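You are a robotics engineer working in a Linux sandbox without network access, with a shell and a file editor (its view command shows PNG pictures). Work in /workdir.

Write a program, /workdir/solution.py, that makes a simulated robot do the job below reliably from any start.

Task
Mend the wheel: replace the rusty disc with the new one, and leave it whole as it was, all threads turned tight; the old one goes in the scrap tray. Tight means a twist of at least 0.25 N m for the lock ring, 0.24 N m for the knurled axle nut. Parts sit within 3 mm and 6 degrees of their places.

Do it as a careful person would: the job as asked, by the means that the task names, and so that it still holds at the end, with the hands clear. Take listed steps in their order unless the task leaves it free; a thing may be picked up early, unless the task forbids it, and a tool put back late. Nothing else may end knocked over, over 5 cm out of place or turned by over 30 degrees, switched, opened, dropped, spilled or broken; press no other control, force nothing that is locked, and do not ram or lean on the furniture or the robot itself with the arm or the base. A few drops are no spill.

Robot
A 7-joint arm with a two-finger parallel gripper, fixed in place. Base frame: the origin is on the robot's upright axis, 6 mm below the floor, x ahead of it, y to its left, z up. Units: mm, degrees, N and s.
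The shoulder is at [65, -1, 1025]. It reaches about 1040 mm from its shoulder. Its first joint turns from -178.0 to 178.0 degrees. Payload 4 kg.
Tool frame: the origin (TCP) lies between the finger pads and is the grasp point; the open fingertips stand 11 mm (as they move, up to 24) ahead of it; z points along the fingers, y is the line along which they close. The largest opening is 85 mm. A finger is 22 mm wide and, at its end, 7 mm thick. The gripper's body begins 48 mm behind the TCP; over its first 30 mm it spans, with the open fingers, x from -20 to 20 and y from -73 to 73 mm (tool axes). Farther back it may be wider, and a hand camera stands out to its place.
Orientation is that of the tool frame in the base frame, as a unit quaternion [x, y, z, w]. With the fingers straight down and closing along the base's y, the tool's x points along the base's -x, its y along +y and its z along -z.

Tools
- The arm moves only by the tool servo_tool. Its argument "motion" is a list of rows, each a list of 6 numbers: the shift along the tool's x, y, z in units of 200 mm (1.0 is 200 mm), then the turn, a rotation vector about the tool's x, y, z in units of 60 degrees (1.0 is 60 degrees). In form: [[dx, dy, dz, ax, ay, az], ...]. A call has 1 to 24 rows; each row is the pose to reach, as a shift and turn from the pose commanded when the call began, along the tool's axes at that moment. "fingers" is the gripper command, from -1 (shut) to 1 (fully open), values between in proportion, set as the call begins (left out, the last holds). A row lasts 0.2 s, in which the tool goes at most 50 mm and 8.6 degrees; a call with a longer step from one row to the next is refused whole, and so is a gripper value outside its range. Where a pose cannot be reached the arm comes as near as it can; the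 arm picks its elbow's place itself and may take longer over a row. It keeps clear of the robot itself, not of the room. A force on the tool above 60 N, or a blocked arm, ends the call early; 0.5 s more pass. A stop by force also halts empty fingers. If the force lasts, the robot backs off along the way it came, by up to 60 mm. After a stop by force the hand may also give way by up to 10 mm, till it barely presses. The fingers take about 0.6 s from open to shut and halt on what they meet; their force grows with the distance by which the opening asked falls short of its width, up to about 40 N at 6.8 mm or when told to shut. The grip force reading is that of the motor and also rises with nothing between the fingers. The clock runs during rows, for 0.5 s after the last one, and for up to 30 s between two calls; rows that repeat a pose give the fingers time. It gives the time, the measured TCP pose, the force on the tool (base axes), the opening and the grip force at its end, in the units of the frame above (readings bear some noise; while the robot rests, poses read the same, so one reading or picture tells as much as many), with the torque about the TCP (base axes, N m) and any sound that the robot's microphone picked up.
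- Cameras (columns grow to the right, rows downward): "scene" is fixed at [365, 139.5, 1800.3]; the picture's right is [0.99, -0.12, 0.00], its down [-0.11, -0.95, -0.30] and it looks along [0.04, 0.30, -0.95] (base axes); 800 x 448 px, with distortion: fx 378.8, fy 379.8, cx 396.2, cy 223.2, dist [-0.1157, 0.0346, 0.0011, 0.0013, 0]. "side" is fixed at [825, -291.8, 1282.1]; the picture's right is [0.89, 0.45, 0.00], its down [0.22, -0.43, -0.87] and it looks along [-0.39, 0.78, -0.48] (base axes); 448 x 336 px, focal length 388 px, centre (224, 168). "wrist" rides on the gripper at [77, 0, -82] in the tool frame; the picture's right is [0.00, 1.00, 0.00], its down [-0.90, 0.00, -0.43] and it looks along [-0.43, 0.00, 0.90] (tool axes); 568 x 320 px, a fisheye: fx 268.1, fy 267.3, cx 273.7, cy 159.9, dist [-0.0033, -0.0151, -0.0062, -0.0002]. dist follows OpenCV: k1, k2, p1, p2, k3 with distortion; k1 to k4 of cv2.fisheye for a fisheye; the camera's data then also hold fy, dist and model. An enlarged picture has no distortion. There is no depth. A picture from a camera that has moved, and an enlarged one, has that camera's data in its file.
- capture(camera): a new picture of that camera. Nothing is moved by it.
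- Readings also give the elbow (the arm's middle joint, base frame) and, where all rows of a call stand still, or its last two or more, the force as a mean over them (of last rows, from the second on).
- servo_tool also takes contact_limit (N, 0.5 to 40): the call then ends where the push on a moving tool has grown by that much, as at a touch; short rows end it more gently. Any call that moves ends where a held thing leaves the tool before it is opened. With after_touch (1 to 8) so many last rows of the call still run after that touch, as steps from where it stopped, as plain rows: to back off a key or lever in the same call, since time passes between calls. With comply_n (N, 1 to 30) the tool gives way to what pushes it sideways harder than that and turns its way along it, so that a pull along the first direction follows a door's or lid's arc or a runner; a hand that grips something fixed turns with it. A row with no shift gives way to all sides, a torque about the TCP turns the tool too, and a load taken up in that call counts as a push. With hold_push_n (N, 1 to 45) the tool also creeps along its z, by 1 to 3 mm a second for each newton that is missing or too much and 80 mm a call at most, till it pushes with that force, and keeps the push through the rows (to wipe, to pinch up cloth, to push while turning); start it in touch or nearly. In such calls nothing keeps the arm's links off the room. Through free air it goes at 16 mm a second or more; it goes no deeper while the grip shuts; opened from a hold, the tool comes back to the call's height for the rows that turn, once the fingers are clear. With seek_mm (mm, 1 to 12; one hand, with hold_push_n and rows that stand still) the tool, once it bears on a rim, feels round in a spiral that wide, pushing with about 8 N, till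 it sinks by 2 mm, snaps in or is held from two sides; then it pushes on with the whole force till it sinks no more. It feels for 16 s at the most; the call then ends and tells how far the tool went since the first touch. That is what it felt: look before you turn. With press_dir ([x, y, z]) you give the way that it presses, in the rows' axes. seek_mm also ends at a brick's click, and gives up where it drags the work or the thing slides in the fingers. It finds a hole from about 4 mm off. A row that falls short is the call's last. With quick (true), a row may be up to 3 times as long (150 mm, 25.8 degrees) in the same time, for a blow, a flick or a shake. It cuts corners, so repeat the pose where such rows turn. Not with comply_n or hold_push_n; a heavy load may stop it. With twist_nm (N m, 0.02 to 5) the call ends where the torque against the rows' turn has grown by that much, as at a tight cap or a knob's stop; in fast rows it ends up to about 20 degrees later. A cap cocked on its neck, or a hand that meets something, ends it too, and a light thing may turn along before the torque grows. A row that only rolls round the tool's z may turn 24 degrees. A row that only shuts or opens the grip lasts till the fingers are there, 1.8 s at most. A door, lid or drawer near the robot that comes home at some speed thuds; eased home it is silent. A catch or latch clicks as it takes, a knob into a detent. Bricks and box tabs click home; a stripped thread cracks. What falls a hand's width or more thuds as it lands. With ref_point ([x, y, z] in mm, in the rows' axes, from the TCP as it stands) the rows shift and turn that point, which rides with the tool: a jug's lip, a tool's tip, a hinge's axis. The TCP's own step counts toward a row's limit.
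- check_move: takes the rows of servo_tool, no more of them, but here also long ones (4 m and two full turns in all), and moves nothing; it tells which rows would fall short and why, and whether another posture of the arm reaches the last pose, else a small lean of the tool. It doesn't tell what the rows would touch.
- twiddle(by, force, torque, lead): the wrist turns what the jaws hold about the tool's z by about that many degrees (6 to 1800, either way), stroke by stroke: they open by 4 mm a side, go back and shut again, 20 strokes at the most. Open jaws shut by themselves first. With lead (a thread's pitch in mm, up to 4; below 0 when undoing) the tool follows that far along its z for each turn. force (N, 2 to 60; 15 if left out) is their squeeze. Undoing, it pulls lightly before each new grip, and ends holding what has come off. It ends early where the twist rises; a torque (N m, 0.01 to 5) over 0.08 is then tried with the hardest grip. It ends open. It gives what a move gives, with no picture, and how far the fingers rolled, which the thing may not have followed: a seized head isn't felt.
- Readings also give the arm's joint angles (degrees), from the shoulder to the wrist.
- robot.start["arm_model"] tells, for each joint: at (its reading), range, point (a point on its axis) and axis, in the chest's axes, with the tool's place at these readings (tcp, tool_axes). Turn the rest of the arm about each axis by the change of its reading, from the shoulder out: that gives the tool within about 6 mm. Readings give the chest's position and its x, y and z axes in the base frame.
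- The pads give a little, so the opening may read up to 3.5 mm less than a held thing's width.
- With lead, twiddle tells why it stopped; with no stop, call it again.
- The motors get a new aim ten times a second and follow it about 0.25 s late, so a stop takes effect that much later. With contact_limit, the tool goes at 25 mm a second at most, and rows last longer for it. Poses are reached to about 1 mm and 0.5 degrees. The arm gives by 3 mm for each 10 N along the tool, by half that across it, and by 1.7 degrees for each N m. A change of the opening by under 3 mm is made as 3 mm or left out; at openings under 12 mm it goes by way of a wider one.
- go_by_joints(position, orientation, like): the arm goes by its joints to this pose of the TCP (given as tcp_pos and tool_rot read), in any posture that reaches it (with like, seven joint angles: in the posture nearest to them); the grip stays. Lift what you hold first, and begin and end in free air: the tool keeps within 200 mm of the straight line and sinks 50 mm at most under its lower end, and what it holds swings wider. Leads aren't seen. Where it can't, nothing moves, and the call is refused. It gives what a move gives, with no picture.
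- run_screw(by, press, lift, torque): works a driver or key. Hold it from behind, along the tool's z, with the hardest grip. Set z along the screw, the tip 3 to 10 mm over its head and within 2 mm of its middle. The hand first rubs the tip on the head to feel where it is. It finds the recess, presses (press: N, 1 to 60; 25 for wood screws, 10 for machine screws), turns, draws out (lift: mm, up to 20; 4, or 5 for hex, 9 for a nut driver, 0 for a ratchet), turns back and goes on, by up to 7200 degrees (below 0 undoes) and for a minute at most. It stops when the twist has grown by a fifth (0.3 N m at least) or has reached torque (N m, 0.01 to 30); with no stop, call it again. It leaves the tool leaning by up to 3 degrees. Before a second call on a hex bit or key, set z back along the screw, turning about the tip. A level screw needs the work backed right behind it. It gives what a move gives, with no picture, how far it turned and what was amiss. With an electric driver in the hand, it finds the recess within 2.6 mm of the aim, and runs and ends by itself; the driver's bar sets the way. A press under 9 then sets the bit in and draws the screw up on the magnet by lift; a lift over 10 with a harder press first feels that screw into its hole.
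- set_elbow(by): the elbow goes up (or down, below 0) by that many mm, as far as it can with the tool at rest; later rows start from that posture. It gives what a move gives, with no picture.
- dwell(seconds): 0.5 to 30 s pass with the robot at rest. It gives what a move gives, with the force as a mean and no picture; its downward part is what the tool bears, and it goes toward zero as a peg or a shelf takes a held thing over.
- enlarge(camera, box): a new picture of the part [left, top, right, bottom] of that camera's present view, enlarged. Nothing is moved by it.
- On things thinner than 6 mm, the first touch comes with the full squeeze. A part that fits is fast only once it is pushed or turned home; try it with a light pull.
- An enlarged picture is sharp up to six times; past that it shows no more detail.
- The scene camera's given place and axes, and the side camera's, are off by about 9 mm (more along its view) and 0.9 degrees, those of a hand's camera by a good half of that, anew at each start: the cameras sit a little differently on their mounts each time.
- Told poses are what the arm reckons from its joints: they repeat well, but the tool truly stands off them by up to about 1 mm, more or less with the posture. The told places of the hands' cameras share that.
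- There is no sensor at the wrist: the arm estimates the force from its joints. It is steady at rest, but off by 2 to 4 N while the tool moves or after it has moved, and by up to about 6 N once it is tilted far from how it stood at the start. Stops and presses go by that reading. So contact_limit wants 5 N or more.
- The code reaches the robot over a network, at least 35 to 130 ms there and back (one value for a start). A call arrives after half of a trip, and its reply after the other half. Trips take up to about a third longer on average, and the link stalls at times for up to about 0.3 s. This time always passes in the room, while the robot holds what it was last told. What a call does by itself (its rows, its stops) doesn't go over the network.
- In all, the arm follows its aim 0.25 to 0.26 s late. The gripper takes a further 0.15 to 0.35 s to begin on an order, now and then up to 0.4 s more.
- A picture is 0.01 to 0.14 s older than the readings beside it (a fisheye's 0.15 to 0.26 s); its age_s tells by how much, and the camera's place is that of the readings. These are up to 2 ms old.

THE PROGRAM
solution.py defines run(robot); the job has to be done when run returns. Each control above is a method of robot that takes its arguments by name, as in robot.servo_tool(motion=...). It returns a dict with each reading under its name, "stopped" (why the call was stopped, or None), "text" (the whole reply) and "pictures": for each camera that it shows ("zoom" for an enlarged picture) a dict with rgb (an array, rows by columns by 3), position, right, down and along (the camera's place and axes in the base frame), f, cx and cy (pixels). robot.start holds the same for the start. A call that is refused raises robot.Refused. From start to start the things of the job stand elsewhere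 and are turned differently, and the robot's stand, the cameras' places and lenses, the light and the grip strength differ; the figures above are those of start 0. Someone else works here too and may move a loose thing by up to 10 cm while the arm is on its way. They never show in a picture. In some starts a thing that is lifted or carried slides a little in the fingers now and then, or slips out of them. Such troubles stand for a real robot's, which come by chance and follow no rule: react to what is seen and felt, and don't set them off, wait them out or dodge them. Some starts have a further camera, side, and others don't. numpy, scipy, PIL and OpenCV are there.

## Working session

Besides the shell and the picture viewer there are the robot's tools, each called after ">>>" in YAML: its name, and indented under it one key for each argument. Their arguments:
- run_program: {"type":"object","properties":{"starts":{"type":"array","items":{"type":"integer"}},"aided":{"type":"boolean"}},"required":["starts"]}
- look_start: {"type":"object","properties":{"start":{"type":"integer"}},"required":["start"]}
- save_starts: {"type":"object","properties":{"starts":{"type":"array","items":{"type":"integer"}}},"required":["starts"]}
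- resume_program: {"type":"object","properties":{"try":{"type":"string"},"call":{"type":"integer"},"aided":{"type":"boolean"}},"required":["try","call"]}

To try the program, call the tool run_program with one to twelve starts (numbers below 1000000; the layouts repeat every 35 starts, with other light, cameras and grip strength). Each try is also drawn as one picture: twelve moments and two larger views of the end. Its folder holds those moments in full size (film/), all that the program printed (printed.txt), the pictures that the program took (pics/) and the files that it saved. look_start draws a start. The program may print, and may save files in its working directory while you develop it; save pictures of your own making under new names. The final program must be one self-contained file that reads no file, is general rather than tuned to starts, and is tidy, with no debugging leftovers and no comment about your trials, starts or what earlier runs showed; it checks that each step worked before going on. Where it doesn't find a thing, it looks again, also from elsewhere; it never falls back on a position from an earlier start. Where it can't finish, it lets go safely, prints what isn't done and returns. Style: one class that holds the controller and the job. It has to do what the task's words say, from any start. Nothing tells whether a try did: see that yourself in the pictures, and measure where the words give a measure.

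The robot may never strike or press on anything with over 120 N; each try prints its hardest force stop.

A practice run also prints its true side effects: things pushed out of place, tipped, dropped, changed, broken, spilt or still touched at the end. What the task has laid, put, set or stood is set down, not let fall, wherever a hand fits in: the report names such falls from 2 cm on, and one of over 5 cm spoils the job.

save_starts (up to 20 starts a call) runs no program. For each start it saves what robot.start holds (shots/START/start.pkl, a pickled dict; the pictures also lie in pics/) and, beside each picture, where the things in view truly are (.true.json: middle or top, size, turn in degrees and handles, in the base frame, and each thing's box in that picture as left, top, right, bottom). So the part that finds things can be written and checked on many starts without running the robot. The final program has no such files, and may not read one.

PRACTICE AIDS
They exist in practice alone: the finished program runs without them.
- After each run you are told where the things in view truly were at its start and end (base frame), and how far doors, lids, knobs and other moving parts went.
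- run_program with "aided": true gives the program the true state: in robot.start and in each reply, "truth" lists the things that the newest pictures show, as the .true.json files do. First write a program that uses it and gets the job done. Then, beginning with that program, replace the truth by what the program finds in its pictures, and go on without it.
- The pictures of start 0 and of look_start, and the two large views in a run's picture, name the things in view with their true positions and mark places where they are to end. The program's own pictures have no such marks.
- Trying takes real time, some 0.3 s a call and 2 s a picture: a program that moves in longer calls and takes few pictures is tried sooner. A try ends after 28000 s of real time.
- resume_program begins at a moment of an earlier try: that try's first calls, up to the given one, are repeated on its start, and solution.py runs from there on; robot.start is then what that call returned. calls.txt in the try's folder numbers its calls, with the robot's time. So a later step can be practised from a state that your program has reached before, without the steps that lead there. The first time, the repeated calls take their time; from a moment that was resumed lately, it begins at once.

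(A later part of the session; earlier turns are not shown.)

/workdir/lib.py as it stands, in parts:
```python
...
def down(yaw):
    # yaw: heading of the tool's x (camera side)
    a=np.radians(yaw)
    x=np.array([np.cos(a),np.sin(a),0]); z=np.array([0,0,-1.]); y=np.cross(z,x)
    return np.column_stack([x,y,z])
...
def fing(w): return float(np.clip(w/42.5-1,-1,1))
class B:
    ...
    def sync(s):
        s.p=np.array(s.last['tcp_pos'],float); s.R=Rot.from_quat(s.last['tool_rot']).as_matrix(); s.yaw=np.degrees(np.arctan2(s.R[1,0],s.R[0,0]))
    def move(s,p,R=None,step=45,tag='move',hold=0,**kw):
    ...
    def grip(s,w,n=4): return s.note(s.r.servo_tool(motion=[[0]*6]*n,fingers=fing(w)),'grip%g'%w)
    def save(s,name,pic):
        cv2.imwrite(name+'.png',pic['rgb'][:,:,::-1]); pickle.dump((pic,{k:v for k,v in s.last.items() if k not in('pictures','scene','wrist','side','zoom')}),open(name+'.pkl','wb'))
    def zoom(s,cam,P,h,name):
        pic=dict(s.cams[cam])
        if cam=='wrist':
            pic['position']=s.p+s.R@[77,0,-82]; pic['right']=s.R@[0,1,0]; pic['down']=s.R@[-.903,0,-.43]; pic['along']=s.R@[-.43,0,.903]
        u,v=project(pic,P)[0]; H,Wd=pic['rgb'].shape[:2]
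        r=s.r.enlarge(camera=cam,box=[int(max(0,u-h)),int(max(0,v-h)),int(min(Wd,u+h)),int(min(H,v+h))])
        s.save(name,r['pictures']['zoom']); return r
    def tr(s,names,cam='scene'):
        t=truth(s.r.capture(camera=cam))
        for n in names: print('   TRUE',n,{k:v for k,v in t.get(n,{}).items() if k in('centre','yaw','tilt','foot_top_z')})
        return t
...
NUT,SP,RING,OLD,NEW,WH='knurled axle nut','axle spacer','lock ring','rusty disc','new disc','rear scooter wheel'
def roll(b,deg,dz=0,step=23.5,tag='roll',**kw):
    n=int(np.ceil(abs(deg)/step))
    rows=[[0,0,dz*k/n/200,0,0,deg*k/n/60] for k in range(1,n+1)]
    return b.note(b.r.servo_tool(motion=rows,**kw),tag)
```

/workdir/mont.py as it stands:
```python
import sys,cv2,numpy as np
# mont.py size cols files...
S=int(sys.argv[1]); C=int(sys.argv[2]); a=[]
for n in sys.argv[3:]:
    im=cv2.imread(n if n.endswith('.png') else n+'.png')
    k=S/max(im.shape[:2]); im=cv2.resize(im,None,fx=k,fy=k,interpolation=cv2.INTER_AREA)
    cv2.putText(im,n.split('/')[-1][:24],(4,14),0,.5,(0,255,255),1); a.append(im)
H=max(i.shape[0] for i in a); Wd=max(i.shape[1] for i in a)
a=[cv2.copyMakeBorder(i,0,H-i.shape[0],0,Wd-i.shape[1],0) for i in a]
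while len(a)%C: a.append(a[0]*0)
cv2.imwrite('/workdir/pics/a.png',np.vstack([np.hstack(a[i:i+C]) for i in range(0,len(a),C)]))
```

View /workdir/pics/a.png

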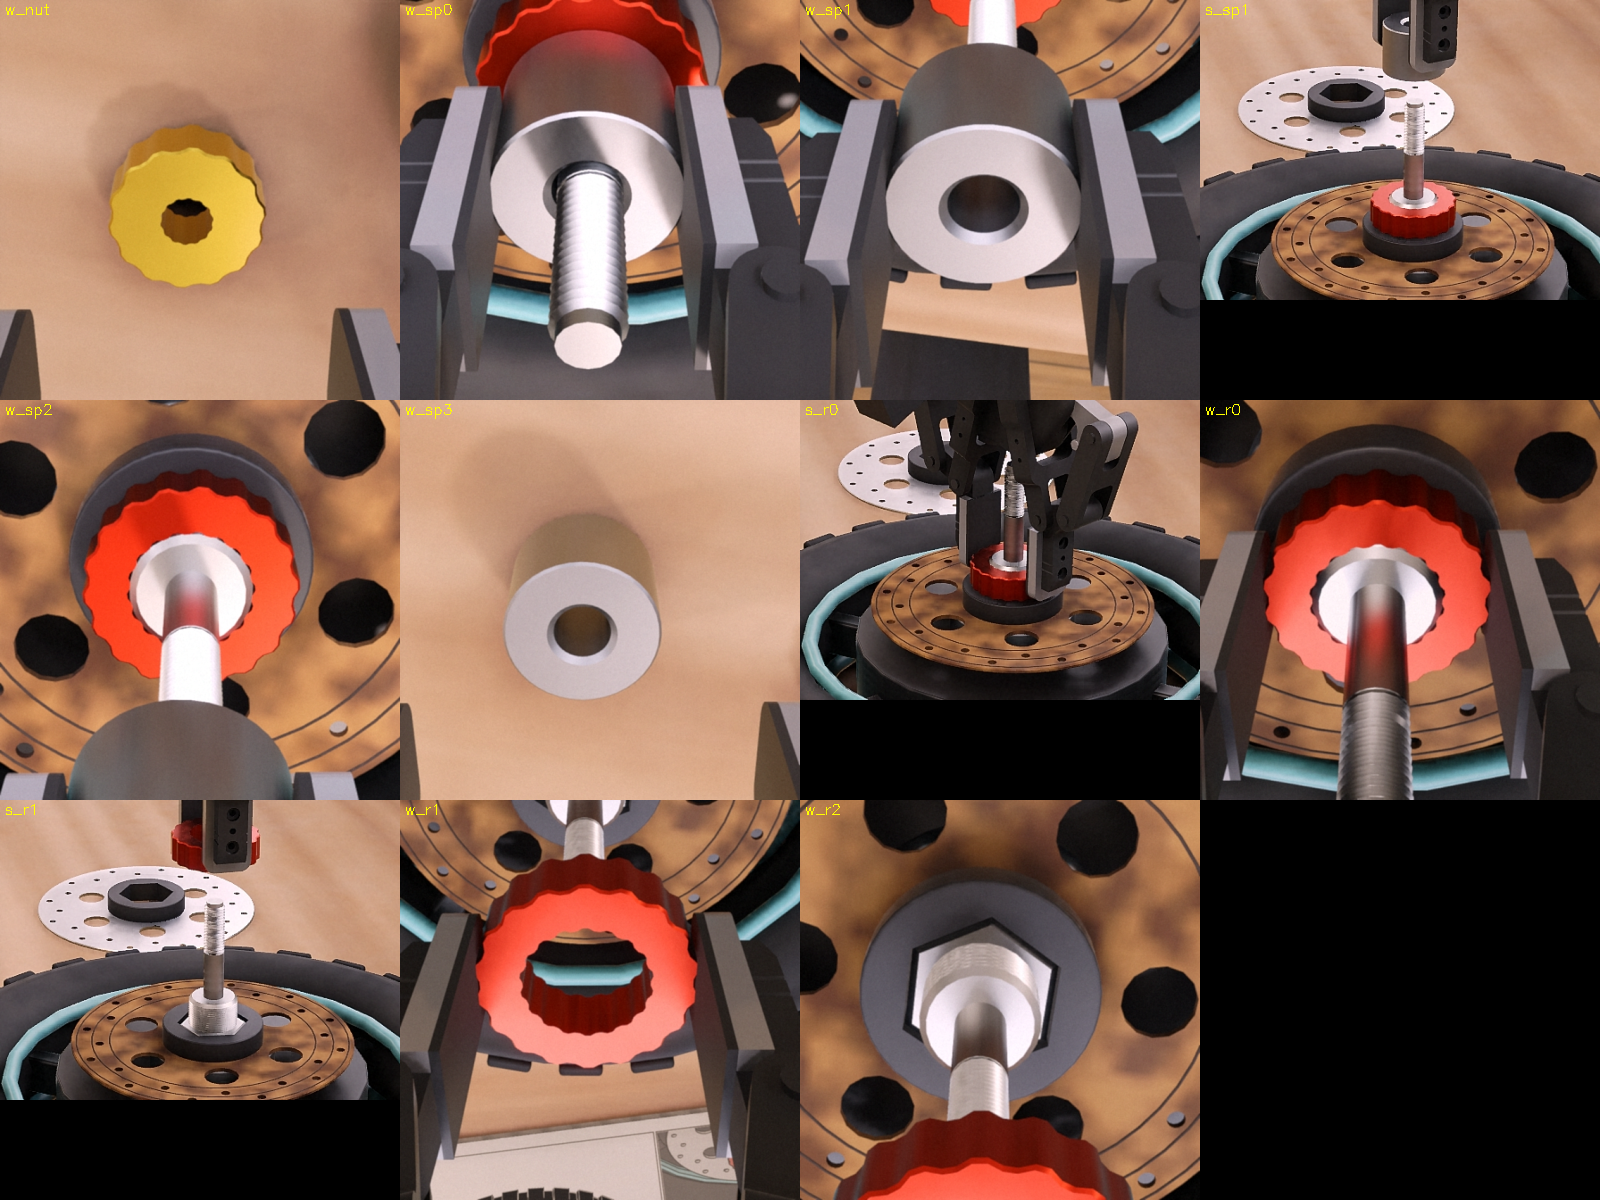

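```bash
cd /workdir; tail -3 runs/006_start0/calls.txt; cat > body.py <<'E'
def run(robot):
    b=B(robot)
    W=np.array([436,535.]); z0=746
    at=lambda z,xy=W:[xy[0],xy[1],z0+z]
    h=np.degrees(np.arctan2(W[1],W[0]-60))
    P3=[540,360]; TR=[640,230]
    roll(b,150)
    b.move(at(190,P3),down(h))
    b.move(at(36,P3),down(h))
    b.move(at(12,P3),down(h),step=3,contact_limit=6)
    b.tr([RING],'wrist')
    b.grip(62,1)
    b.move(at(80,P3),down(h))
    b.zoom('wrist',at(8,P3),60,'w_ring')
    b.move(at(200,P3),down(h))
    b.move(at(200),down(h))
    b.move(at(110),down(h),step=20)
    b.move(at(85),down(h),step=3,contact_limit=6)
    b.zoom('side',at(110),40,'s_d0'); b.zoom('wrist',at(80),90,'w_d0')
    b.move(b.p+[0,0,2],down(h))
    b.grip(0,1)
    b.zoom('side',at(110),40,'s_d1'); b.zoom('wrist',at(80),90,'w_d1')
    b.move(at(190),down(h),step=10)
    b.tr([OLD],'wrist')
    b.zoom('side',at(120),40,'s_d2'); b.zoom('wrist',b.p-[0,0,20],150,'w_d2')
    b.move(at(190,TR),down(h-30))
    b.tr([OLD],'wrist')
    b.move(at(50,TR),down(h-30))
    b.move(at(20,TR),down(h-30),step=3,contact_limit=6)
    b.tr([OLD],'wrist')
    b.grip(70,1)
    b.move(at(200,TR),down(h))
    b.move(at(200),down(h))
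    b.zoom('side',at(100),28,'s_h'); b.zoom('wrist',at(80),50,'w_h')
    b.save('w_full',robot.capture(camera='wrist')['pictures']['wrist'])
E
cat lib.py body.py > solution.py
```

```text
122 234.4 s enlarge
123 234.6 s enlarge
124 234.7 s capture
```

>>> resume_program:
  try: "runs/006_start0"
  call: 124
  aided: true

```text
start 0: the program ran to its end; ended at 274 s after 35 calls; force stops 0; side effects: none; picture: runs/007_start0/film.png
truly, at the start (base frame, mm): rear scooter wheel middle [436.0, 535.0, 818.0], turned -58.0 degrees; new disc middle [261.0, 804.0, 752.0], turned 123.0 degrees; axle spacer middle [436.0, 535.0, 851.0], turned -58.0 degrees; lock ring middle [436.0, 535.0, 832.0], turned 171.0 degrees; knurled axle nut middle [436.0, 535.0, 870.0], turned 46.0 degrees; rusty disc middle [436.0, 535.0, 819.0], turned -58.0 degrees; scrap tray top [640.0, 230.0, 750.0], turned -67.0 degrees
truly, at the end (base frame, mm): rear scooter wheel middle [436.0, 535.0, 818.0], turned -58.0 degrees; new disc middle [261.0, 804.0, 752.0], turned 123.0 degrees; axle spacer middle [200.0, 660.0, 758.0], turned -59.0 degrees; lock ring middle [538.0, 360.0, 752.0], turned -124.0 degrees; knurled axle nut middle [239.0, 600.0, 753.0], turned -75.0 degrees; rusty disc middle [639.0, 230.0, 756.0], turned -88.0 degrees; scrap tray top [640.0, 230.0, 750.0], turned -67.0 degrees; leaflet middle [734.0, 718.0, 879.0], turned -41.0 degrees; scrap tray middle [640.0, 230.0, 760.0], turned -67.0 degrees
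 T [0.1, -0.01, -0.11] g 61.6 0.1 stop None
move t 252.4 p [434.8, 535.9, 856.4] yaw 55.0 tilt 0.2 -0.2 j7 16.9 F [0.8, -2.1, -1.4] T [0.31, 0.23, -0.05] g 61.6 0.0 stop None
move t 254.6 p [435.1, 535.7, 841.1] yaw 54.5 tilt 0.2 0.4 j7 17.1 F [-1.1, -0.2, 1.2] T [0.11, -0.05, 0.04] g 61.6 0.0 stop stopped in row 8: the force on the tool changed by as much as was asked; the commanded pose now lies on the row's line, as far along as the tool got
      | stopped in row 8: the force on the tool changed by as much as was asked; the commanded pose now lies on the row's line, as far along as the tool got
move t 255.7 p [435.6, 535.5, 843.1] yaw 55.0 tilt -0.4 -0.2 j7 17.1 F [0.7, 0.2, -1.0] T [0.15, 0.15, 0.02] g 61.6 0.1 stop None
grip0 t 257.4 p [437.0, 534.9, 843.6] yaw 54.8 tilt -0.2 -0.2 j7 17.0 F [2.8, 0.5, -1.1] T [-0.03, 0.05, -0.02] g 49.7 39.9 stop None
      | mean force: [1.81, 0.04, -0.99]
move t 260.3 p [435.4, 534.8, 935.8] yaw 55.2 tilt -0.1 0.2 j7 13.9 F [-0.9, 0.5, -3.0] T [-0.01, -0.05, -0.05] g 49.7 39.5 stop None
   TRUE rusty disc {'centre': [435.0, 535.0, 911.0], 'yaw': -58.0, 'tilt': 0, 'foot_top_z': [905.0, 918.0]}
move t 263.0 p [640.1, 230.1, 936.0] yaw 24.8 tilt 0.1 0.0 j7 21.9 F [0.6, -0.3, -3.2] T [-0.02, 0.18, -0.02] g 49.7 39.5 stop None
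   TRUE rusty disc {'centre': [639.0, 231.0, 912.0], 'yaw': -88.0, 'tilt': 0, 'foot_top_z': [905.0, 918.0]}
move t 264.7 p [638.3, 229.9, 795.6] yaw 24.8 tilt -0.3 -0.1 j7 26.4 F [-0.6, -0.6, -2.7] T [0.13, -0.11, -0.05] g 49.7 40.0 stop None
move t 266.9 p [640.5, 230.1, 780.7] yaw 24.8 tilt -0.3 -0.1 j7 26.5 F [0.5, 0.3, -0.7] T [-0.03, 0.23, 0.03] g 49.7 39.2 stop stopped in row 8: the force on the tool changed by as much as was asked; the commanded pose now lies on the row's line, as far along as the tool got
      | stopped in row 8: the force on the tool changed by as much as was asked; the commanded pose now lies on the row's line, as far along as the tool got
   TRUE rusty disc {'centre': [640.0, 231.0, 756.0], 'yaw': -88.0, 'tilt': 0, 'foot_top_z': [750.0, 762.0]}
grip70 t 268.2 p [639.2, 229.3, 780.6] yaw 24.8 tilt -0.3 -0.1 j7 26.6 F [0.4, -0.2, -1.2] T [0.0, 0.13, 0.02] g 69.9 0.0 stop None
      | mean force: [0.28, 0.13, -1.13]
move t 270.3 p [639.7, 231.2, 944.3] yaw 55.0 tilt 0.6 0.1 j7 48.9 F [0.3, 1.1, -0.9] T [-0.15, 0.17, 0.04] g 69.9 0.1 stop None
move t 273.5 p [436.3, 533.9, 948.0] yaw 55.0 tilt -0.5 0.1 j7 12.6 F [1.7, -0.1, -1.1] T [-0.02, 0.39, -0.1] g 69.9 0.0 stop None
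```

```bash
cd /workdir; cd runs/007_start0; cut -c1-190 printed.txt | grep -v "mean force" | head -16; python3 ../../mont.py 400 4 w_ring s_d0 w_d0 s_d1 w_d1 s_d2 w_d2 s_h w_h w_full
```

```text
roll t 237.3 p [436.0, 535.6, 936.0] yaw 70.0 tilt -0.2 0.1 j7 28.4 F [1.0, 0.9, -1.8] T [-0.13, 0.14, -0.04] g 40.8 39.6 stop None
move t 239.8 p [538.5, 360.1, 936.4] yaw 54.6 tilt -0.0 -0.4 j7 36.1 F [0.3, -1.2, -1.9] T [0.26, 0.18, -0.08] g 40.8 39.5 stop None
move t 241.2 p [541.1, 361.0, 783.5] yaw 54.7 tilt 0.3 0.4 j7 41.8 F [0.9, 1.0, -2.0] T [-0.18, 0.28, -0.08] g 40.8 39.5 stop None
move t 243.1 p [540.0, 360.1, 771.2] yaw 55.2 tilt 0.1 0.3 j7 43.0 F [-1.0, -1.6, 0.2] T [0.13, -0.08, -0.02] g 40.8 39.9 stop stopped in row 7: the force on the tool changed by as much as w
      | stopped in row 7: the force on the tool changed by as much as was asked; the commanded pose now lies on the row's line, as far along as the tool got
   TRUE lock ring {'centre': [539.0, 360.0, 752.0], 'yaw': -124.0, 'tilt': 0, 'foot_top_z': [746.0, 758.0]}
grip62 t 245.2 p [540.2, 360.2, 771.2] yaw 55.2 tilt 0.1 -0.2 j7 42.5 F [0.3, -0.8, 0.8] T [-0.01, 0.17, 0.02] g 61.6 0.0 stop None
move t 246.2 p [540.0, 359.3, 826.4] yaw 54.6 tilt -0.0 0.3 j7 40.4 F [1.9, -0.7, -2.0] T [0.25, 0.33, -0.07] g 61.6 0.0 stop None
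move t 247.7 p [541.1, 359.2, 946.1] yaw 55.1 tilt -0.4 0.0 j7 36.9 F [-0.2, 1.0, -1.3] T [-0.11, 0.14, -0.05] g 61.6 0.1 stop None
move t 250.0 p [437.0, 534.9, 944.9] yaw 55.0 tilt 0.2 -0.2 j7 13.5 F [-0.7, -0.5, -2.0] T [0.1, -0.01, -0.11] g 61.6 0.1 stop None
move t 252.4 p [434.8, 535.9, 856.4] yaw 55.0 tilt 0.2 -0.2 j7 16.9 F [0.8, -2.1, -1.4] T [0.31, 0.23, -0.05] g 61.6 0.0 stop None
move t 254.6 p [435.1, 535.7, 841.1] yaw 54.5 tilt 0.2 0.4 j7 17.1 F [-1.1, -0.2, 1.2] T [0.11, -0.05, 0.04] g 61.6 0.0 stop stopped in row 8: the force on the tool changed by as much as was
      | stopped in row 8: the force on the tool changed by as much as was asked; the commanded pose now lies on the row's line, as far along as the tool got
move t 255.7 p [435.6, 535.5, 843.1] yaw 55.0 tilt -0.4 -0.2 j7 17.1 F [0.7, 0.2, -1.0] T [0.15, 0.15, 0.02] g 61.6 0.1 stop None
grip0 t 257.4 p [437.0, 534.9, 843.6] yaw 54.8 tilt -0.2 -0.2 j7 17.0 F [2.8, 0.5, -1.1] T [-0.03, 0.05, -0.02] g 49.7 39.9 stop None
move t 260.3 p [435.4, 534.8, 935.8] yaw 55.2 tilt -0.1 0.2 j7 13.9 F [-0.9, 0.5, -3.0] T [-0.01, -0.05, -0.05] g 49.7 39.5 stop None
```

View /workdir/pics/a.png

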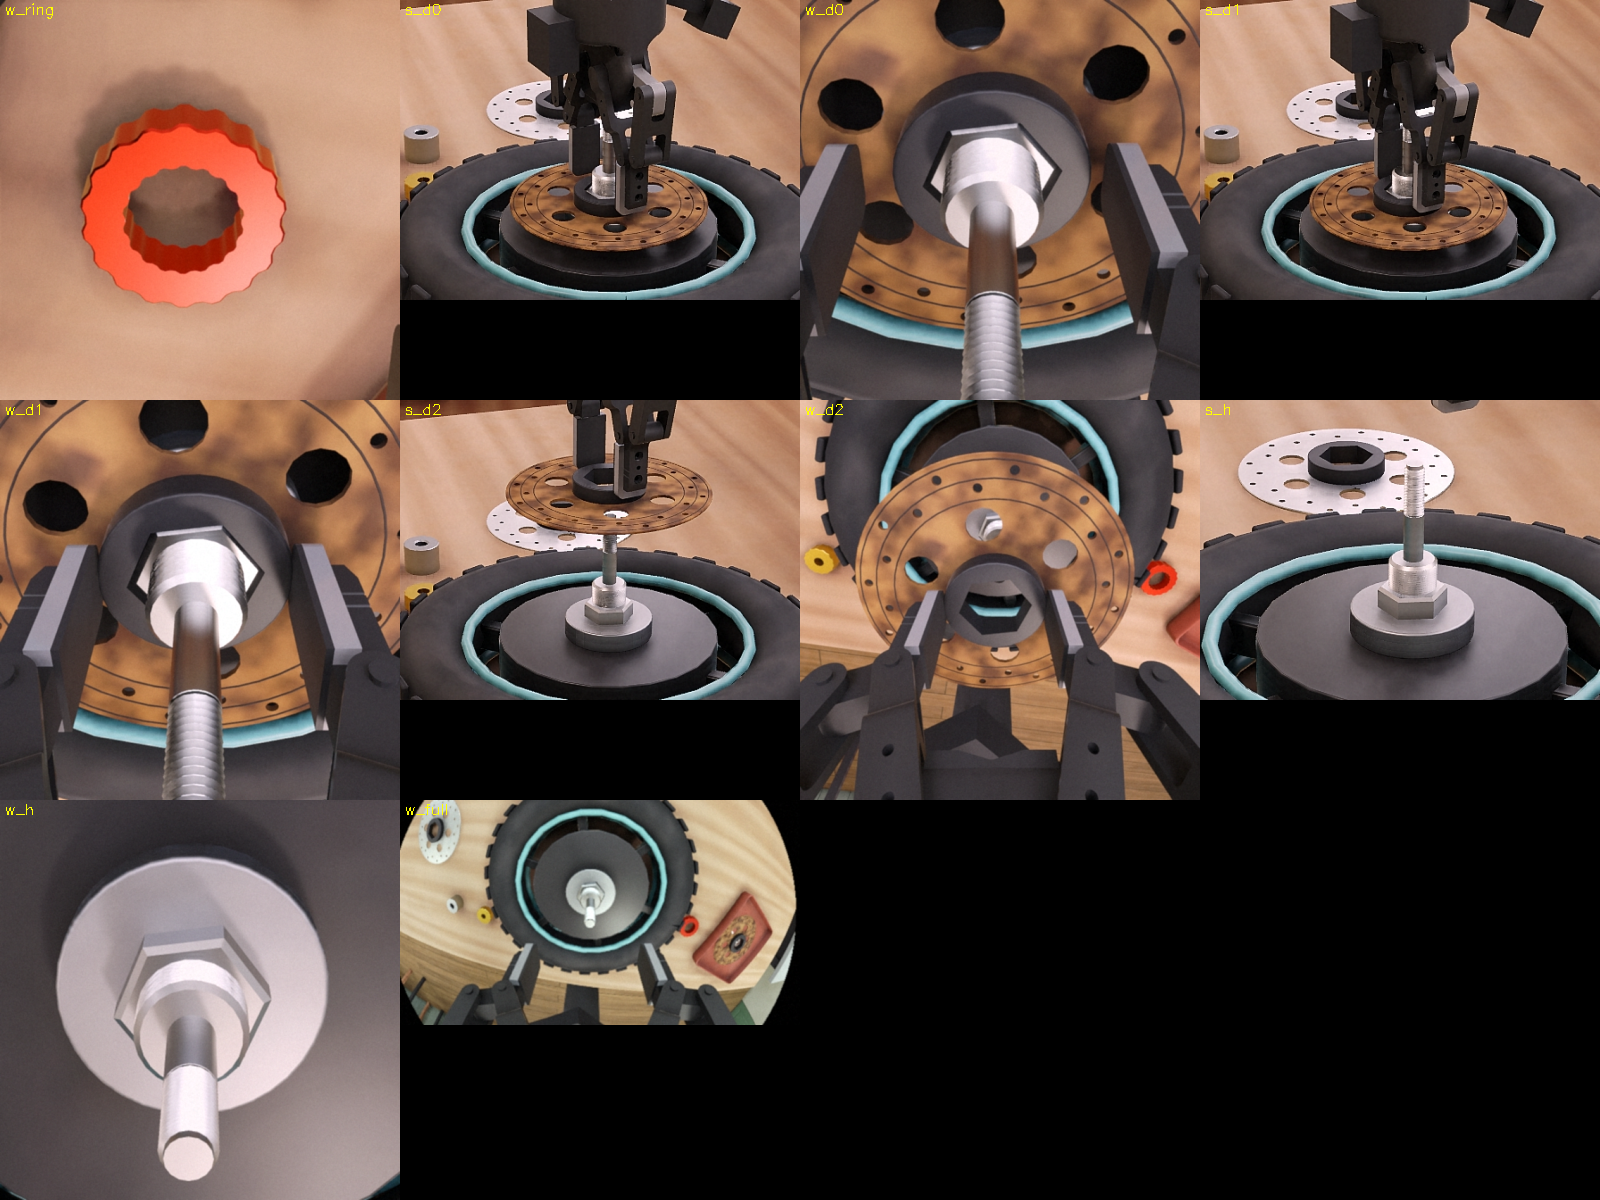

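```bash
cd /workdir; tail -1 runs/007_start0/calls.txt; cat > body.py <<'E'
def lean(h,a):
    # camera side outward, fingers leaning outward by a
    R=down(h); return R@Rot.from_rotvec([0,a,0],degrees=True).as_matrix()
def run(robot):
    b=B(robot)
    W=np.array([436,535.]); z0=746; N=np.array([261,804.])
    at=lambda z,xy=W:[xy[0],xy[1],z0+z]
    h=np.degrees(np.arctan2(W[1],W[0]-60))
    # repeatability
    rng=np.random.default_rng(0)
    b.move(at(185),down(h))
    p0=b.p.copy(); R0=b.R.copy()
    def err(tag):
        print('ERR',tag,np.round(b.p-p0,1),np.round(Rot.from_matrix(b.R@R0.T).as_rotvec(degrees=True),2),b.last['wrist_force'],b.last['wrist_torque'])
    def raw(rows,**kw):
        b.last=robot.servo_tool(motion=rows,**kw); b.sync()
    for i in range(4): raw([[0]*6]); err('still')
    for d in ([10,0,0],[10,0,0],[-10,0,0],[-10,0,0],[0,10,0],[0,10,0],[0,-10,0],[0,-10,0],[0,0,-10],[0,0,-10],[0,0,-10],[0,0,-10],[0,0,10],[0,0,10],[1,0,0],[1,0,0],[0,.3,0],[0,.3,0],[0,0,.1],[0,0,.1]):
        raw([list(np.array(d)/200)+[0,0,0],[0]*6]); err(str(d))
        if d[0]==10: raw([[0]*6]); err('  still')
    for i in range(3):
        raw([[0,0,-10/200,0,0,0]]+[[0,0,(-10+k)/200,0,0,0] for k in range(1,11)]); err('slow')
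    for i in range(3):
        raw([[0,0,-10/200,0,0,0]]+[[0]*6]*8); err('hold')
    for i in range(3):
        b.last=robot.dwell(seconds=1); b.sync(); err('dwell')
    hn=np.degrees(np.arctan2(N[1],N[0]-60)); u=np.array([np.cos(np.radians(hn)),np.sin(np.radians(hn)),0])
    a=25; R=lean(hn,a); print(R[:,2])
    def tcp(c): return np.array(c)-R@[-8,0,21.3-1]
    b.move(tcp(at(150,N))-40*u,R,fingers=fing(66))
    b.move(tcp(at(50,N)),R)
    b.zoom('wrist',at(5,N),110,'w_n0')
    b.move(tcp(at(16,N)),R)
    b.move(tcp(at(-3,N)),R,step=2,contact_limit=6)
    b.move(b.p+[0,0,2.5],R)
    b.zoom('side',at(10,N),28,'s_n1')
    b.grip(0,1)
    b.zoom('wrist',at(5,N),110,'w_n1');b.zoom('side',at(10,N),28,'s_n2')
    b.move(b.p+[0,0,15],R,step=5)
    b.tr([NEW],'wrist')
    N2=np.array([120,720.])
    b.move(b.p+[*(N2-N),0],R,step=20)
    b.tr([NEW],'wrist')
    b.move(b.p+[0,0,-20],R,step=2,contact_limit=6)
    b.grip(66,1)
    b.tr([NEW],'wrist')
    b.move(b.p+[0,0,60],R)
E
cat lib.py body.py > solution.py
```

```text
159 273.8 s capture
```

>>> resume_program:
  try: "runs/007_start0"
  call: 159
  aided: true

```text
start 0: the program ran to its end; ended at 342 s after 56 calls; force stops 0; side effects: none; picture: runs/008_start0/film.png
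truly, at the start (base frame, mm): rear scooter wheel middle [436.0, 535.0, 818.0], turned -58.0 degrees; new disc middle [261.0, 804.0, 752.0], turned 123.0 degrees; axle spacer middle [436.0, 535.0, 851.0], turned -58.0 degrees; lock ring middle [436.0, 535.0, 832.0], turned 171.0 degrees; knurled axle nut middle [436.0, 535.0, 870.0], turned 46.0 degrees; rusty disc middle [436.0, 535.0, 819.0], turned -58.0 degrees; scrap tray top [640.0, 230.0, 750.0], turned -67.0 degrees
truly, at the end (base frame, mm): rear scooter wheel middle [436.0, 535.0, 818.0], turned -58.0 degrees; new disc middle [121.0, 719.0, 752.0], turned 123.0 degrees; axle spacer middle [200.0, 660.0, 758.0], turned -59.0 degrees; lock ring middle [539.0, 359.0, 752.0], turned -125.0 degrees; knurled axle nut middle [239.0, 600.0, 753.0], turned -75.0 degrees; rusty disc middle [638.0, 230.0, 756.0], turned -87.0 degrees; scrap tray top [640.0, 230.0, 750.0], turned -67.0 degrees
, -0.05, -0.01]
[ 0.10249998  0.40999994 -0.90630779]
move t 323.1 p [251.7, 763.9, 918.3] yaw 75.8 tilt 5.9 23.4 j7 15.4 F [-1.1, 0.5, -1.5] T [-0.01, -0.12, -0.24] g 65.9 0.0 stop None
move t 325.1 p [259.6, 803.9, 818.6] yaw 75.9 tilt 5.9 23.5 j7 13.3 F [0.0, -0.6, -0.6] T [0.14, 0.11, -0.04] g 65.9 0.0 stop None
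move t 326.0 p [260.6, 804.4, 787.3] yaw 76.2 tilt 5.8 23.8 j7 15.0 F [1.3, 1.2, 2.0] T [-0.17, 0.17, 0.06] g 65.9 0.0 stop None
move t 329.1 p [261.0, 801.4, 768.9] yaw 76.0 tilt 6.1 23.3 j7 14.8 F [0.5, -0.7, 0.9] T [-0.02, 0.15, 0.1] g 65.9 0.6 stop stopped in row 12: the force on the tool changed by as much as was asked; the commanded pose now lies on the row's line, as far along as the tool got
      | stopped in row 12: the force on the tool changed by as much as was asked; the commanded pose now lies on the row's line, as far along as the tool got
move t 329.9 p [260.9, 800.9, 771.4] yaw 75.9 tilt 6.1 23.3 j7 14.8 F [0.5, 0.7, -1.1] T [-0.05, 0.11, -0.06] g 65.9 0.1 stop None
grip0 t 331.8 p [261.2, 801.3, 772.8] yaw 75.8 tilt 5.8 23.5 j7 14.9 F [0.6, 0.2, 0.6] T [0.05, 0.25, -0.07] g 49.7 39.7 stop None
      | mean force: [-0.55, 0.96, 0.63]
move t 333.3 p [260.7, 800.8, 786.0] yaw 75.8 tilt 5.9 23.4 j7 14.5 F [-0.8, 0.6, -3.8] T [0.04, -0.05, -0.2] g 49.7 38.8 stop None
   TRUE new disc {'centre': [261.0, 804.0, 766.0], 'yaw': 123.0, 'tilt': 0, 'foot_top_z': [759.0, 772.0]}
move t 335.8 p [120.3, 715.5, 785.6] yaw 76.3 tilt 5.9 23.4 j7 16.4 F [-0.3, 0.5, -3.5] T [0.05, 0.03, -0.08] g 49.7 39.2 stop None
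   TRUE new disc {'centre': [120.0, 719.0, 766.0], 'yaw': 124.0, 'tilt': 0, 'foot_top_z': [759.0, 772.0]}
move t 338.6 p [120.5, 716.6, 772.5] yaw 76.2 tilt 5.8 23.5 j7 17.0 F [0.6, 0.3, -1.7] T [-0.08, 0.09, -0.02] g 49.7 39.3 stop stopped in row 10: the force on the tool changed by as much as was asked; the commanded pose now lies on the row's line, as far along as the tool got
      | stopped in row 10: the force on the tool changed by as much as was asked; the commanded pose now lies on the row's line, as far along as the tool got
grip66 t 340.5 p [120.4, 716.4, 771.6] yaw 75.9 tilt 5.9 23.5 j7 16.4 F [-0.5, 1.3, -0.6] T [-0.14, 0.08, 0.03] g 66.7 0.0 stop None
      | mean force: [0.49, 0.0, -0.74]
   TRUE new disc {'centre': [121.0, 719.0, 752.0], 'yaw': 123.0, 'tilt': 0, 'foot_top_z': [746.0, 758.0]}
move t 341.6 p [120.0, 715.5, 831.8] yaw 75.8 tilt 5.9 23.3 j7 13.2 F [-0.6, 1.1, -0.9] T [-0.13, 0.0, -0.1] g 66.7 0.1 stop None
```

```bash
cd /workdir; cd runs/008_start0; cut -c1-190 printed.txt | grep -v "mean force" | head -42; python3 ../../mont.py 400 4 w_n0 s_n1 w_n1 s_n2
```

```text
move t 274.3 p [435.9, 535.0, 931.2] yaw 55.0 tilt -0.1 0.1 j7 13.4 F [0.1, -0.5, -1.8] T [0.19, 0.14, 0.0] g 69.9 0.0 stop None
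ERR still [ 0.3 -0.1 -0.1] [-0.   0.  -0.1] [0.9, -0.9, -1.5] [0.25, 0.24, 0.03]
ERR still [ 0.3 -0.1  0. ] [-0.   0.  -0.1] [1.0, -0.8, -1.6] [0.24, 0.26, 0.02]
ERR still [ 0.3 -0.1  0. ] [-0.   0.  -0.1] [1.0, -0.9, -1.6] [0.25, 0.25, 0.02]
ERR still [ 0.3 -0.1  0. ] [-0.   0.  -0.1] [1.0, -0.8, -1.4] [0.25, 0.25, 0.02]
ERR [10, 0, 0] [ 1.1 -0.7  0.2] [-0.   0.  -0.1] [1.0, -1.0, -1.6] [0.22, 0.27, -0.07]
ERR   still [ 1.  -0.7 -0.1] [-0.   0.  -0.1] [1.0, -0.9, -1.6] [0.21, 0.28, -0.07]
ERR [10, 0, 0] [ 1.1 -0.3  0.3] [-0.   0.  -0.1] [0.8, 1.1, -2.3] [-0.14, 0.17, -0.11]
ERR   still [ 1.   0.  -0.1] [-0.   0.  -0.1] [0.8, 1.0, -2.3] [-0.15, 0.17, -0.11]
ERR [-10, 0, 0] [ 0.1 -0.3  0.2] [-0.   0.  -0.1] [1.2, -0.5, -1.1] [0.12, 0.14, -0.05]
ERR [-10, 0, 0] [ 0.3 -0.3  0.4] [-0.   0.  -0.1] [0.7, -1.4, -1.4] [0.28, 0.2, -0.04]
ERR [0, 10, 0] [ 1.3 -0.7  0.1] [ 0.05 -0.1  -0.1 ] [0.4, 0.2, -1.8] [0.02, 0.15, 0.04]
ERR [0, 10, 0] [ 1.1 -0.2  0. ] [ 0.05 -0.1  -0.1 ] [0.6, 0.1, -2.6] [0.04, 0.15, -0.04]
ERR [0, -10, 0] [ 0.5  0.1 -0.2] [-0.   0.  -0.1] [-1.6, -0.3, -1.0] [0.14, -0.17, -0.02]
ERR [0, -10, 0] [0.5 0.1 0.7] [0. 0. 0.] [0.4, -0.6, -1.6] [0.16, 0.21, -0.13]
ERR [0, 0, -10] [0.7 0.2 0.5] [-0.   0.  -0.1] [-0.6, -0.9, 0.4] [0.14, 0.0, 0.03]
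ERR [0, 0, -10] [ 0.9 -0.9  0.6] [-0.   0.  -0.1] [-0.1, -0.3, -1.3] [0.09, 0.05, -0.01]
ERR [0, 0, -10] [ 0.1 -0.5  0.8] [-0.   0.  -0.1] [0.7, -0.3, -1.0] [0.05, 0.33, 0.01]
ERR [0, 0, -10] [ 0.7 -0.4  0.9] [-0.   0.  -0.1] [-0.4, -0.1, -1.6] [0.04, 0.08, -0.06]
ERR [0, 0, 10] [ 0.6 -0.7  0.5] [-0.   0.  -0.1] [-1.3, -1.4, -2.0] [0.18, -0.05, -0.06]
ERR [0, 0, 10] [ 0.6 -0.3 -0.1] [-0.   0.  -0.1] [-1.0, 0.5, -0.5] [-0.06, -0.01, -0.02]
ERR [1, 0, 0] [ 0.7 -0.2  0.1] [-0.   0.  -0.1] [-1.0, 0.3, -0.6] [-0.04, 0.0, -0.02]
ERR [1, 0, 0] [ 0.7 -0.2  0.1] [-0.   0.  -0.1] [-1.2, 0.3, -0.5] [-0.04, -0.03, -0.02]
ERR [0, 0.3, 0] [ 0.7 -0.2  0.1] [-0.   0.  -0.1] [-1.0, 0.3, -0.4] [-0.03, 0.0, -0.02]
ERR [0, 0.3, 0] [ 0.7 -0.2  0.1] [-0.   0.  -0.1] [-0.9, 0.3, -0.4] [-0.03, 0.01, -0.01]
ERR [0, 0, 0.1] [ 0.7 -0.2  0.1] [-0.   0.  -0.1] [-1.0, 0.3, -0.4] [-0.04, 0.0, -0.02]
ERR [0, 0, 0.1] [ 0.7 -0.2  0.1] [-0.   0.  -0.1] [-1.0, 0.4, -0.6] [-0.05, -0.01, -0.01]
ERR slow [ 0.6 -0.5 -0.1] [-0.   0.  -0.1] [-0.8, 0.2, -1.1] [-0.05, -0.03, 0.02]
ERR slow [ 0.6 -0.8  0.2] [-0.   0.  -0.1] [0.2, 0.4, -1.5] [0.02, 0.16, -0.01]
ERR slow [ 0.9 -0.9  0.6] [-0.   0.  -0.1] [-0.1, 0.8, -0.4] [-0.09, 0.09, 0.01]
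ERR hold [ 0.8 -0.8  0.3] [-0.   0.  -0.1] [-1.0, 0.7, 1.1] [-0.14, 0.01, -0.15]
ERR hold [ 0.9 -0.6  0.7] [-0.   0.  -0.1] [0.0, -0.6, -0.7] [0.08, 0.09, -0.16]
ERR hold [ 0.9 -0.4  0.3] [-0.   0.  -0.1] [-0.7, -0.9, -0.1] [0.11, -0.04, -0.01]
ERR dwell [ 0.9 -0.4  0.4] [-0.   0.  -0.1] [-0.4, -0.9, -0.1] [0.13, -0.01, -0.01]
ERR dwell [ 0.9 -0.4  0.4] [-0.   0.  -0.1] [-0.6, -0.9, -0.2] [0.11, -0.02, -0.01]
ERR dwell [ 0.9 -0.4  0.4] [-0.   0.  -0.1] [-0.7, -0.7, -0.3] [0.1, -0.05, -0.01]
[ 0.10249998  0.40999994 -0.90630779]
move t 323.1 p [251.7, 763.9, 918.3] yaw 75.8 tilt 5.9 23.4 j7 15.4 F [-1.1, 0.5, -1.5] T [-0.01, -0.12, -0.24] g 65.9 0.0 stop None
move t 325.1 p [259.6, 803.9, 818.6] yaw 75.9 tilt 5.9 23.5 j7 13.3 F [0.0, -0.6, -0.6] T [0.14, 0.11, -0.04] g 65.9 0.0 stop None
move t 326.0 p [260.6, 804.4, 787.3] yaw 76.2 tilt 5.8 23.8 j7 15.0 F [1.3, 1.2, 2.0] T [-0.17, 0.17, 0.06] g 65.9 0.0 stop None
move t 329.1 p [261.0, 801.4, 768.9] yaw 76.0 tilt 6.1 23.3 j7 14.8 F [0.5, -0.7, 0.9] T [-0.02, 0.15, 0.1] g 65.9 0.6 stop stopped in row 12: the force on the tool changed by as much as was
      | stopped in row 12: the force on the tool changed by as much as was asked; the commanded pose now lies on the row's line, as far along as the tool got
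```

View /workdir/pics/a.png

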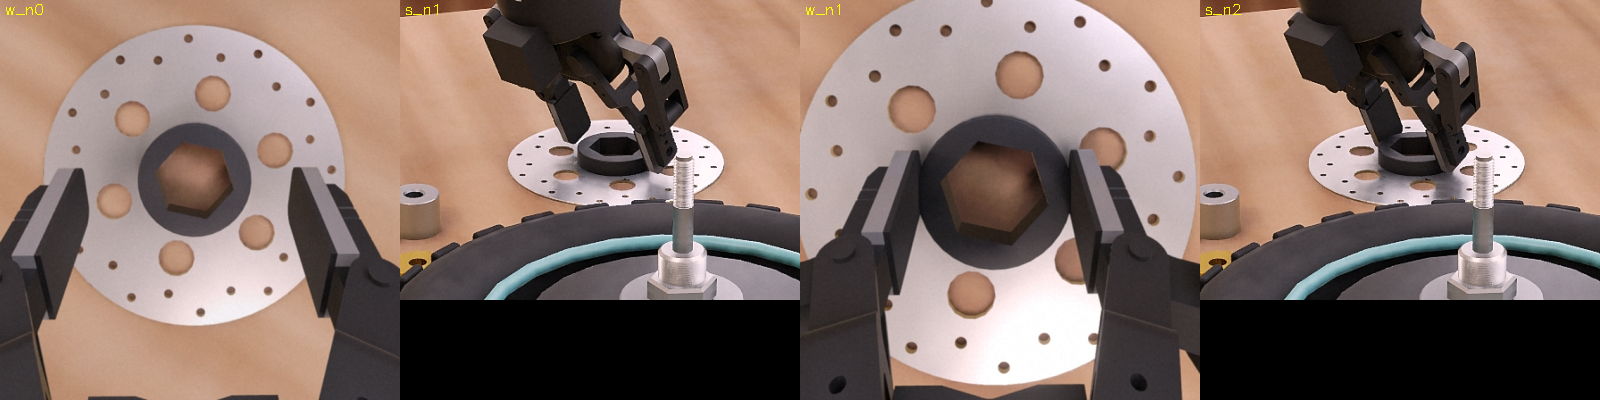

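```bash
cd /workdir; tail -1 runs/008_start0/calls.txt; cat > body.py <<'E'
def run(robot):
    b=B(robot)
    W=np.array([436.3,534.8]); z0=746; N=np.array([121,719.])
    at=lambda z,xy=W:[xy[0],xy[1],z0+z]
    h=np.degrees(np.arctan2(W[1],W[0]-60))
    b.move(at(70,N),down(h))
    b.zoom('wrist',at(5,N),110,'w_n0')
    b.move(at(6+21.3,N),down(h),step=10)
    b.grip(0,1)
    b.move(at(60,N),down(h),step=10)
    b.zoom('wrist',b.p-[0,0,20],130,'w_n1')
    b.move(at(185,N-[0,30]),down(h))
    b.move(at(185),down(h-1))
    b.move(at(125),down(h-1),step=10,contact_limit=8)
    b.move(at(85),down(h-1),step=3,contact_limit=8)
    b.tr([NEW],'wrist')
    b.zoom('wrist',at(80),90,'w_n2')
    b.grip(66,1)
    b.move(at(190),down(h))
    b.tr([NEW],'wrist')
    b.zoom('wrist',at(80),70,'w_n3')
    P3=[539,359]
    b.move(at(190,P3),down(h))
    b.move(at(60,P3),down(h))
    b.move(at(3+22.7,P3),down(h),step=10)
    b.grip(0,1)
    b.move(at(185,P3),down(h))
    b.move(at(185),down(h))
    b.move(at(125),down(h),step=10,contact_limit=8)
    b.move(at(95),down(h),step=3,contact_limit=8)
    b.tr([RING],'wrist')
    b.zoom('wrist',at(88),70,'w_r0')
    roll(b,-165)
    b.tr([RING],'wrist')
    for i in range(6):
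        r=roll(b,330,1.0 if i else 2.5,twist_nm=0.2)
        t=b.tr([RING,WH],'wrist')
        if r['stopped']: break
        b.grip(52,1)
        b.move(at(t[RING]['foot_top_z'][0]-z0+3+22.7),down(b.yaw))
        roll(b,-330)
        b.grip(0,1)
E
cat lib.py body.py > solution.py
```

```text
215 341.6 s servo_tool
```

>>> resume_program:
  try: "runs/008_start0"
  call: 215
  aided: true

```text
start 0: the program ran to its end; ended at 422 s after 44 calls; force stops 0; side effects: hub ring is still touched; picture: runs/009_start0/film.png
truly, at the start (base frame, mm): rear scooter wheel middle [436.0, 535.0, 818.0], turned -58.0 degrees; new disc middle [261.0, 804.0, 752.0], turned 123.0 degrees; axle spacer middle [436.0, 535.0, 851.0], turned -58.0 degrees; lock ring middle [436.0, 535.0, 832.0], turned 171.0 degrees; knurled axle nut middle [436.0, 535.0, 870.0], turned 46.0 degrees; rusty disc middle [436.0, 535.0, 819.0], turned -58.0 degrees; scrap tray top [640.0, 230.0, 750.0], turned -67.0 degrees
truly, at the end (base frame, mm): rear scooter wheel middle [436.0, 535.0, 818.0], turned -58.0 degrees; new disc middle [436.0, 535.0, 819.0], turned 123.0 degrees; axle spacer middle [200.0, 660.0, 758.0], turned -59.0 degrees; lock ring middle [436.0, 535.0, 832.0], turned -167.0 degrees; knurled axle nut middle [239.0, 600.0, 753.0], turned -75.0 degrees; rusty disc middle [638.0, 230.0, 756.0], turned -87.0 degrees; scrap tray top [640.0, 230.0, 750.0], turned -67.0 degrees; leaflet middle [734.0, 718.0, 879.0], turned -41.0 degrees; scrap tray middle [640.0, 230.0, 760.0], turned -67.0 degrees
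[436.9, 534.6, 852.2] yaw -110.0 tilt -0.1 -0.1 j7 -142.1 F [3.0, -1.3, 2.3] T [-0.02, 0.42, 0.01] g 42.1 36.0 stop None
   TRUE lock ring {'centre': [436.0, 535.0, 833.0], 'yaw': -92.0, 'tilt': 0, 'foot_top_z': [827.0, 839.0]}
   TRUE rear scooter wheel {'centre': [436.0, 535.0, 818.0], 'yaw': -58.0, 'tilt': 0, 'foot_top_z': [746.0, 889.0]}
grip52 t 393.7 p [436.8, 534.6, 852.1] yaw -109.7 tilt -0.0 -0.2 j7 -141.9 F [0.4, -0.8, -0.5] T [0.15, 0.2, -0.1] g 51.6 0.0 stop None
      | mean force: [0.54, -0.83, -0.91]
move t 394.4 p [435.6, 535.6, 850.2] yaw -110.4 tilt -0.0 -0.2 j7 -142.5 F [-1.7, -1.1, -0.3] T [0.16, -0.16, -0.1] g 51.6 0.0 stop None
roll t 400.4 p [435.4, 534.9, 850.0] yaw -140.2 tilt -0.1 -0.0 j7 143.0 F [1.0, -0.9, -0.9] T [0.23, 0.2, 0.01] g 51.6 0.1 stop None
grip0 t 402.1 p [436.3, 534.6, 851.0] yaw -140.2 tilt -0.2 -0.5 j7 143.3 F [0.5, -1.2, 0.7] T [-0.21, -0.19, 0.07] g 42.1 39.4 stop None
      | mean force: [-0.21, -1.0, 0.21]
roll t 407.9 p [436.6, 533.7, 850.2] yaw -110.7 tilt 0.2 -0.0 j7 -142.4 F [3.4, -1.7, -0.9] T [-0.11, 0.01, -0.08] g 41.6 39.3 stop None
   TRUE lock ring {'centre': [436.0, 535.0, 832.0], 'yaw': -61.0, 'tilt': 0, 'foot_top_z': [826.0, 838.0]}
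   TRUE rear scooter wheel {'centre': [436.0, 535.0, 818.0], 'yaw': -58.0, 'tilt': 0, 'foot_top_z': [746.0, 889.0]}
grip52 t 409.5 p [435.2, 535.6, 849.0] yaw -110.2 tilt -0.3 0.1 j7 -142.3 F [0.0, -1.0, 1.2] T [0.17, 0.14, -0.14] g 52.9 0.0 stop None
      | mean force: [1.16, -1.34, -0.09]
move t 410.3 p [436.0, 534.3, 852.4] yaw -110.2 tilt 0.2 -0.0 j7 -142.1 F [0.9, 0.3, -1.0] T [0.0, 0.25, 0.02] g 52.9 0.2 stop None
roll t 416.1 p [436.9, 534.4, 851.5] yaw -139.9 tilt 0.3 -0.0 j7 143.2 F [0.8, 0.4, -0.6] T [-0.04, 0.24, -0.06] g 52.9 0.1 stop None
grip0 t 417.8 p [436.4, 534.6, 852.7] yaw -140.3 tilt 0.1 0.0 j7 142.9 F [0.7, -0.6, 1.0] T [0.05, 0.23, -0.12] g 42.1 39.3 stop None
      | mean force: [0.45, -0.66, -0.32]
roll t 421.6 p [436.6, 535.2, 852.6] yaw 113.7 tilt 0.1 0.1 j7 57.4 F [-0.1, -0.2, 0.1] T [0.26, 0.08, 0.01] g 41.6 39.8 stop stopped in row 6: the torque grew by the amount asked; the commanded pose is now the measured one
      | stopped in row 6: the torque grew by the amount asked; the commanded pose is now the measured one
   TRUE lock ring {'centre': [436.0, 535.0, 832.0], 'yaw': -167.0, 'tilt': 0, 'foot_top_z': [826.0, 838.0]}
   TRUE rear scooter wheel {'centre': [436.0, 535.0, 818.0], 'yaw': -58.0, 'tilt': 0, 'foot_top_z': [746.0, 889.0]}
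```

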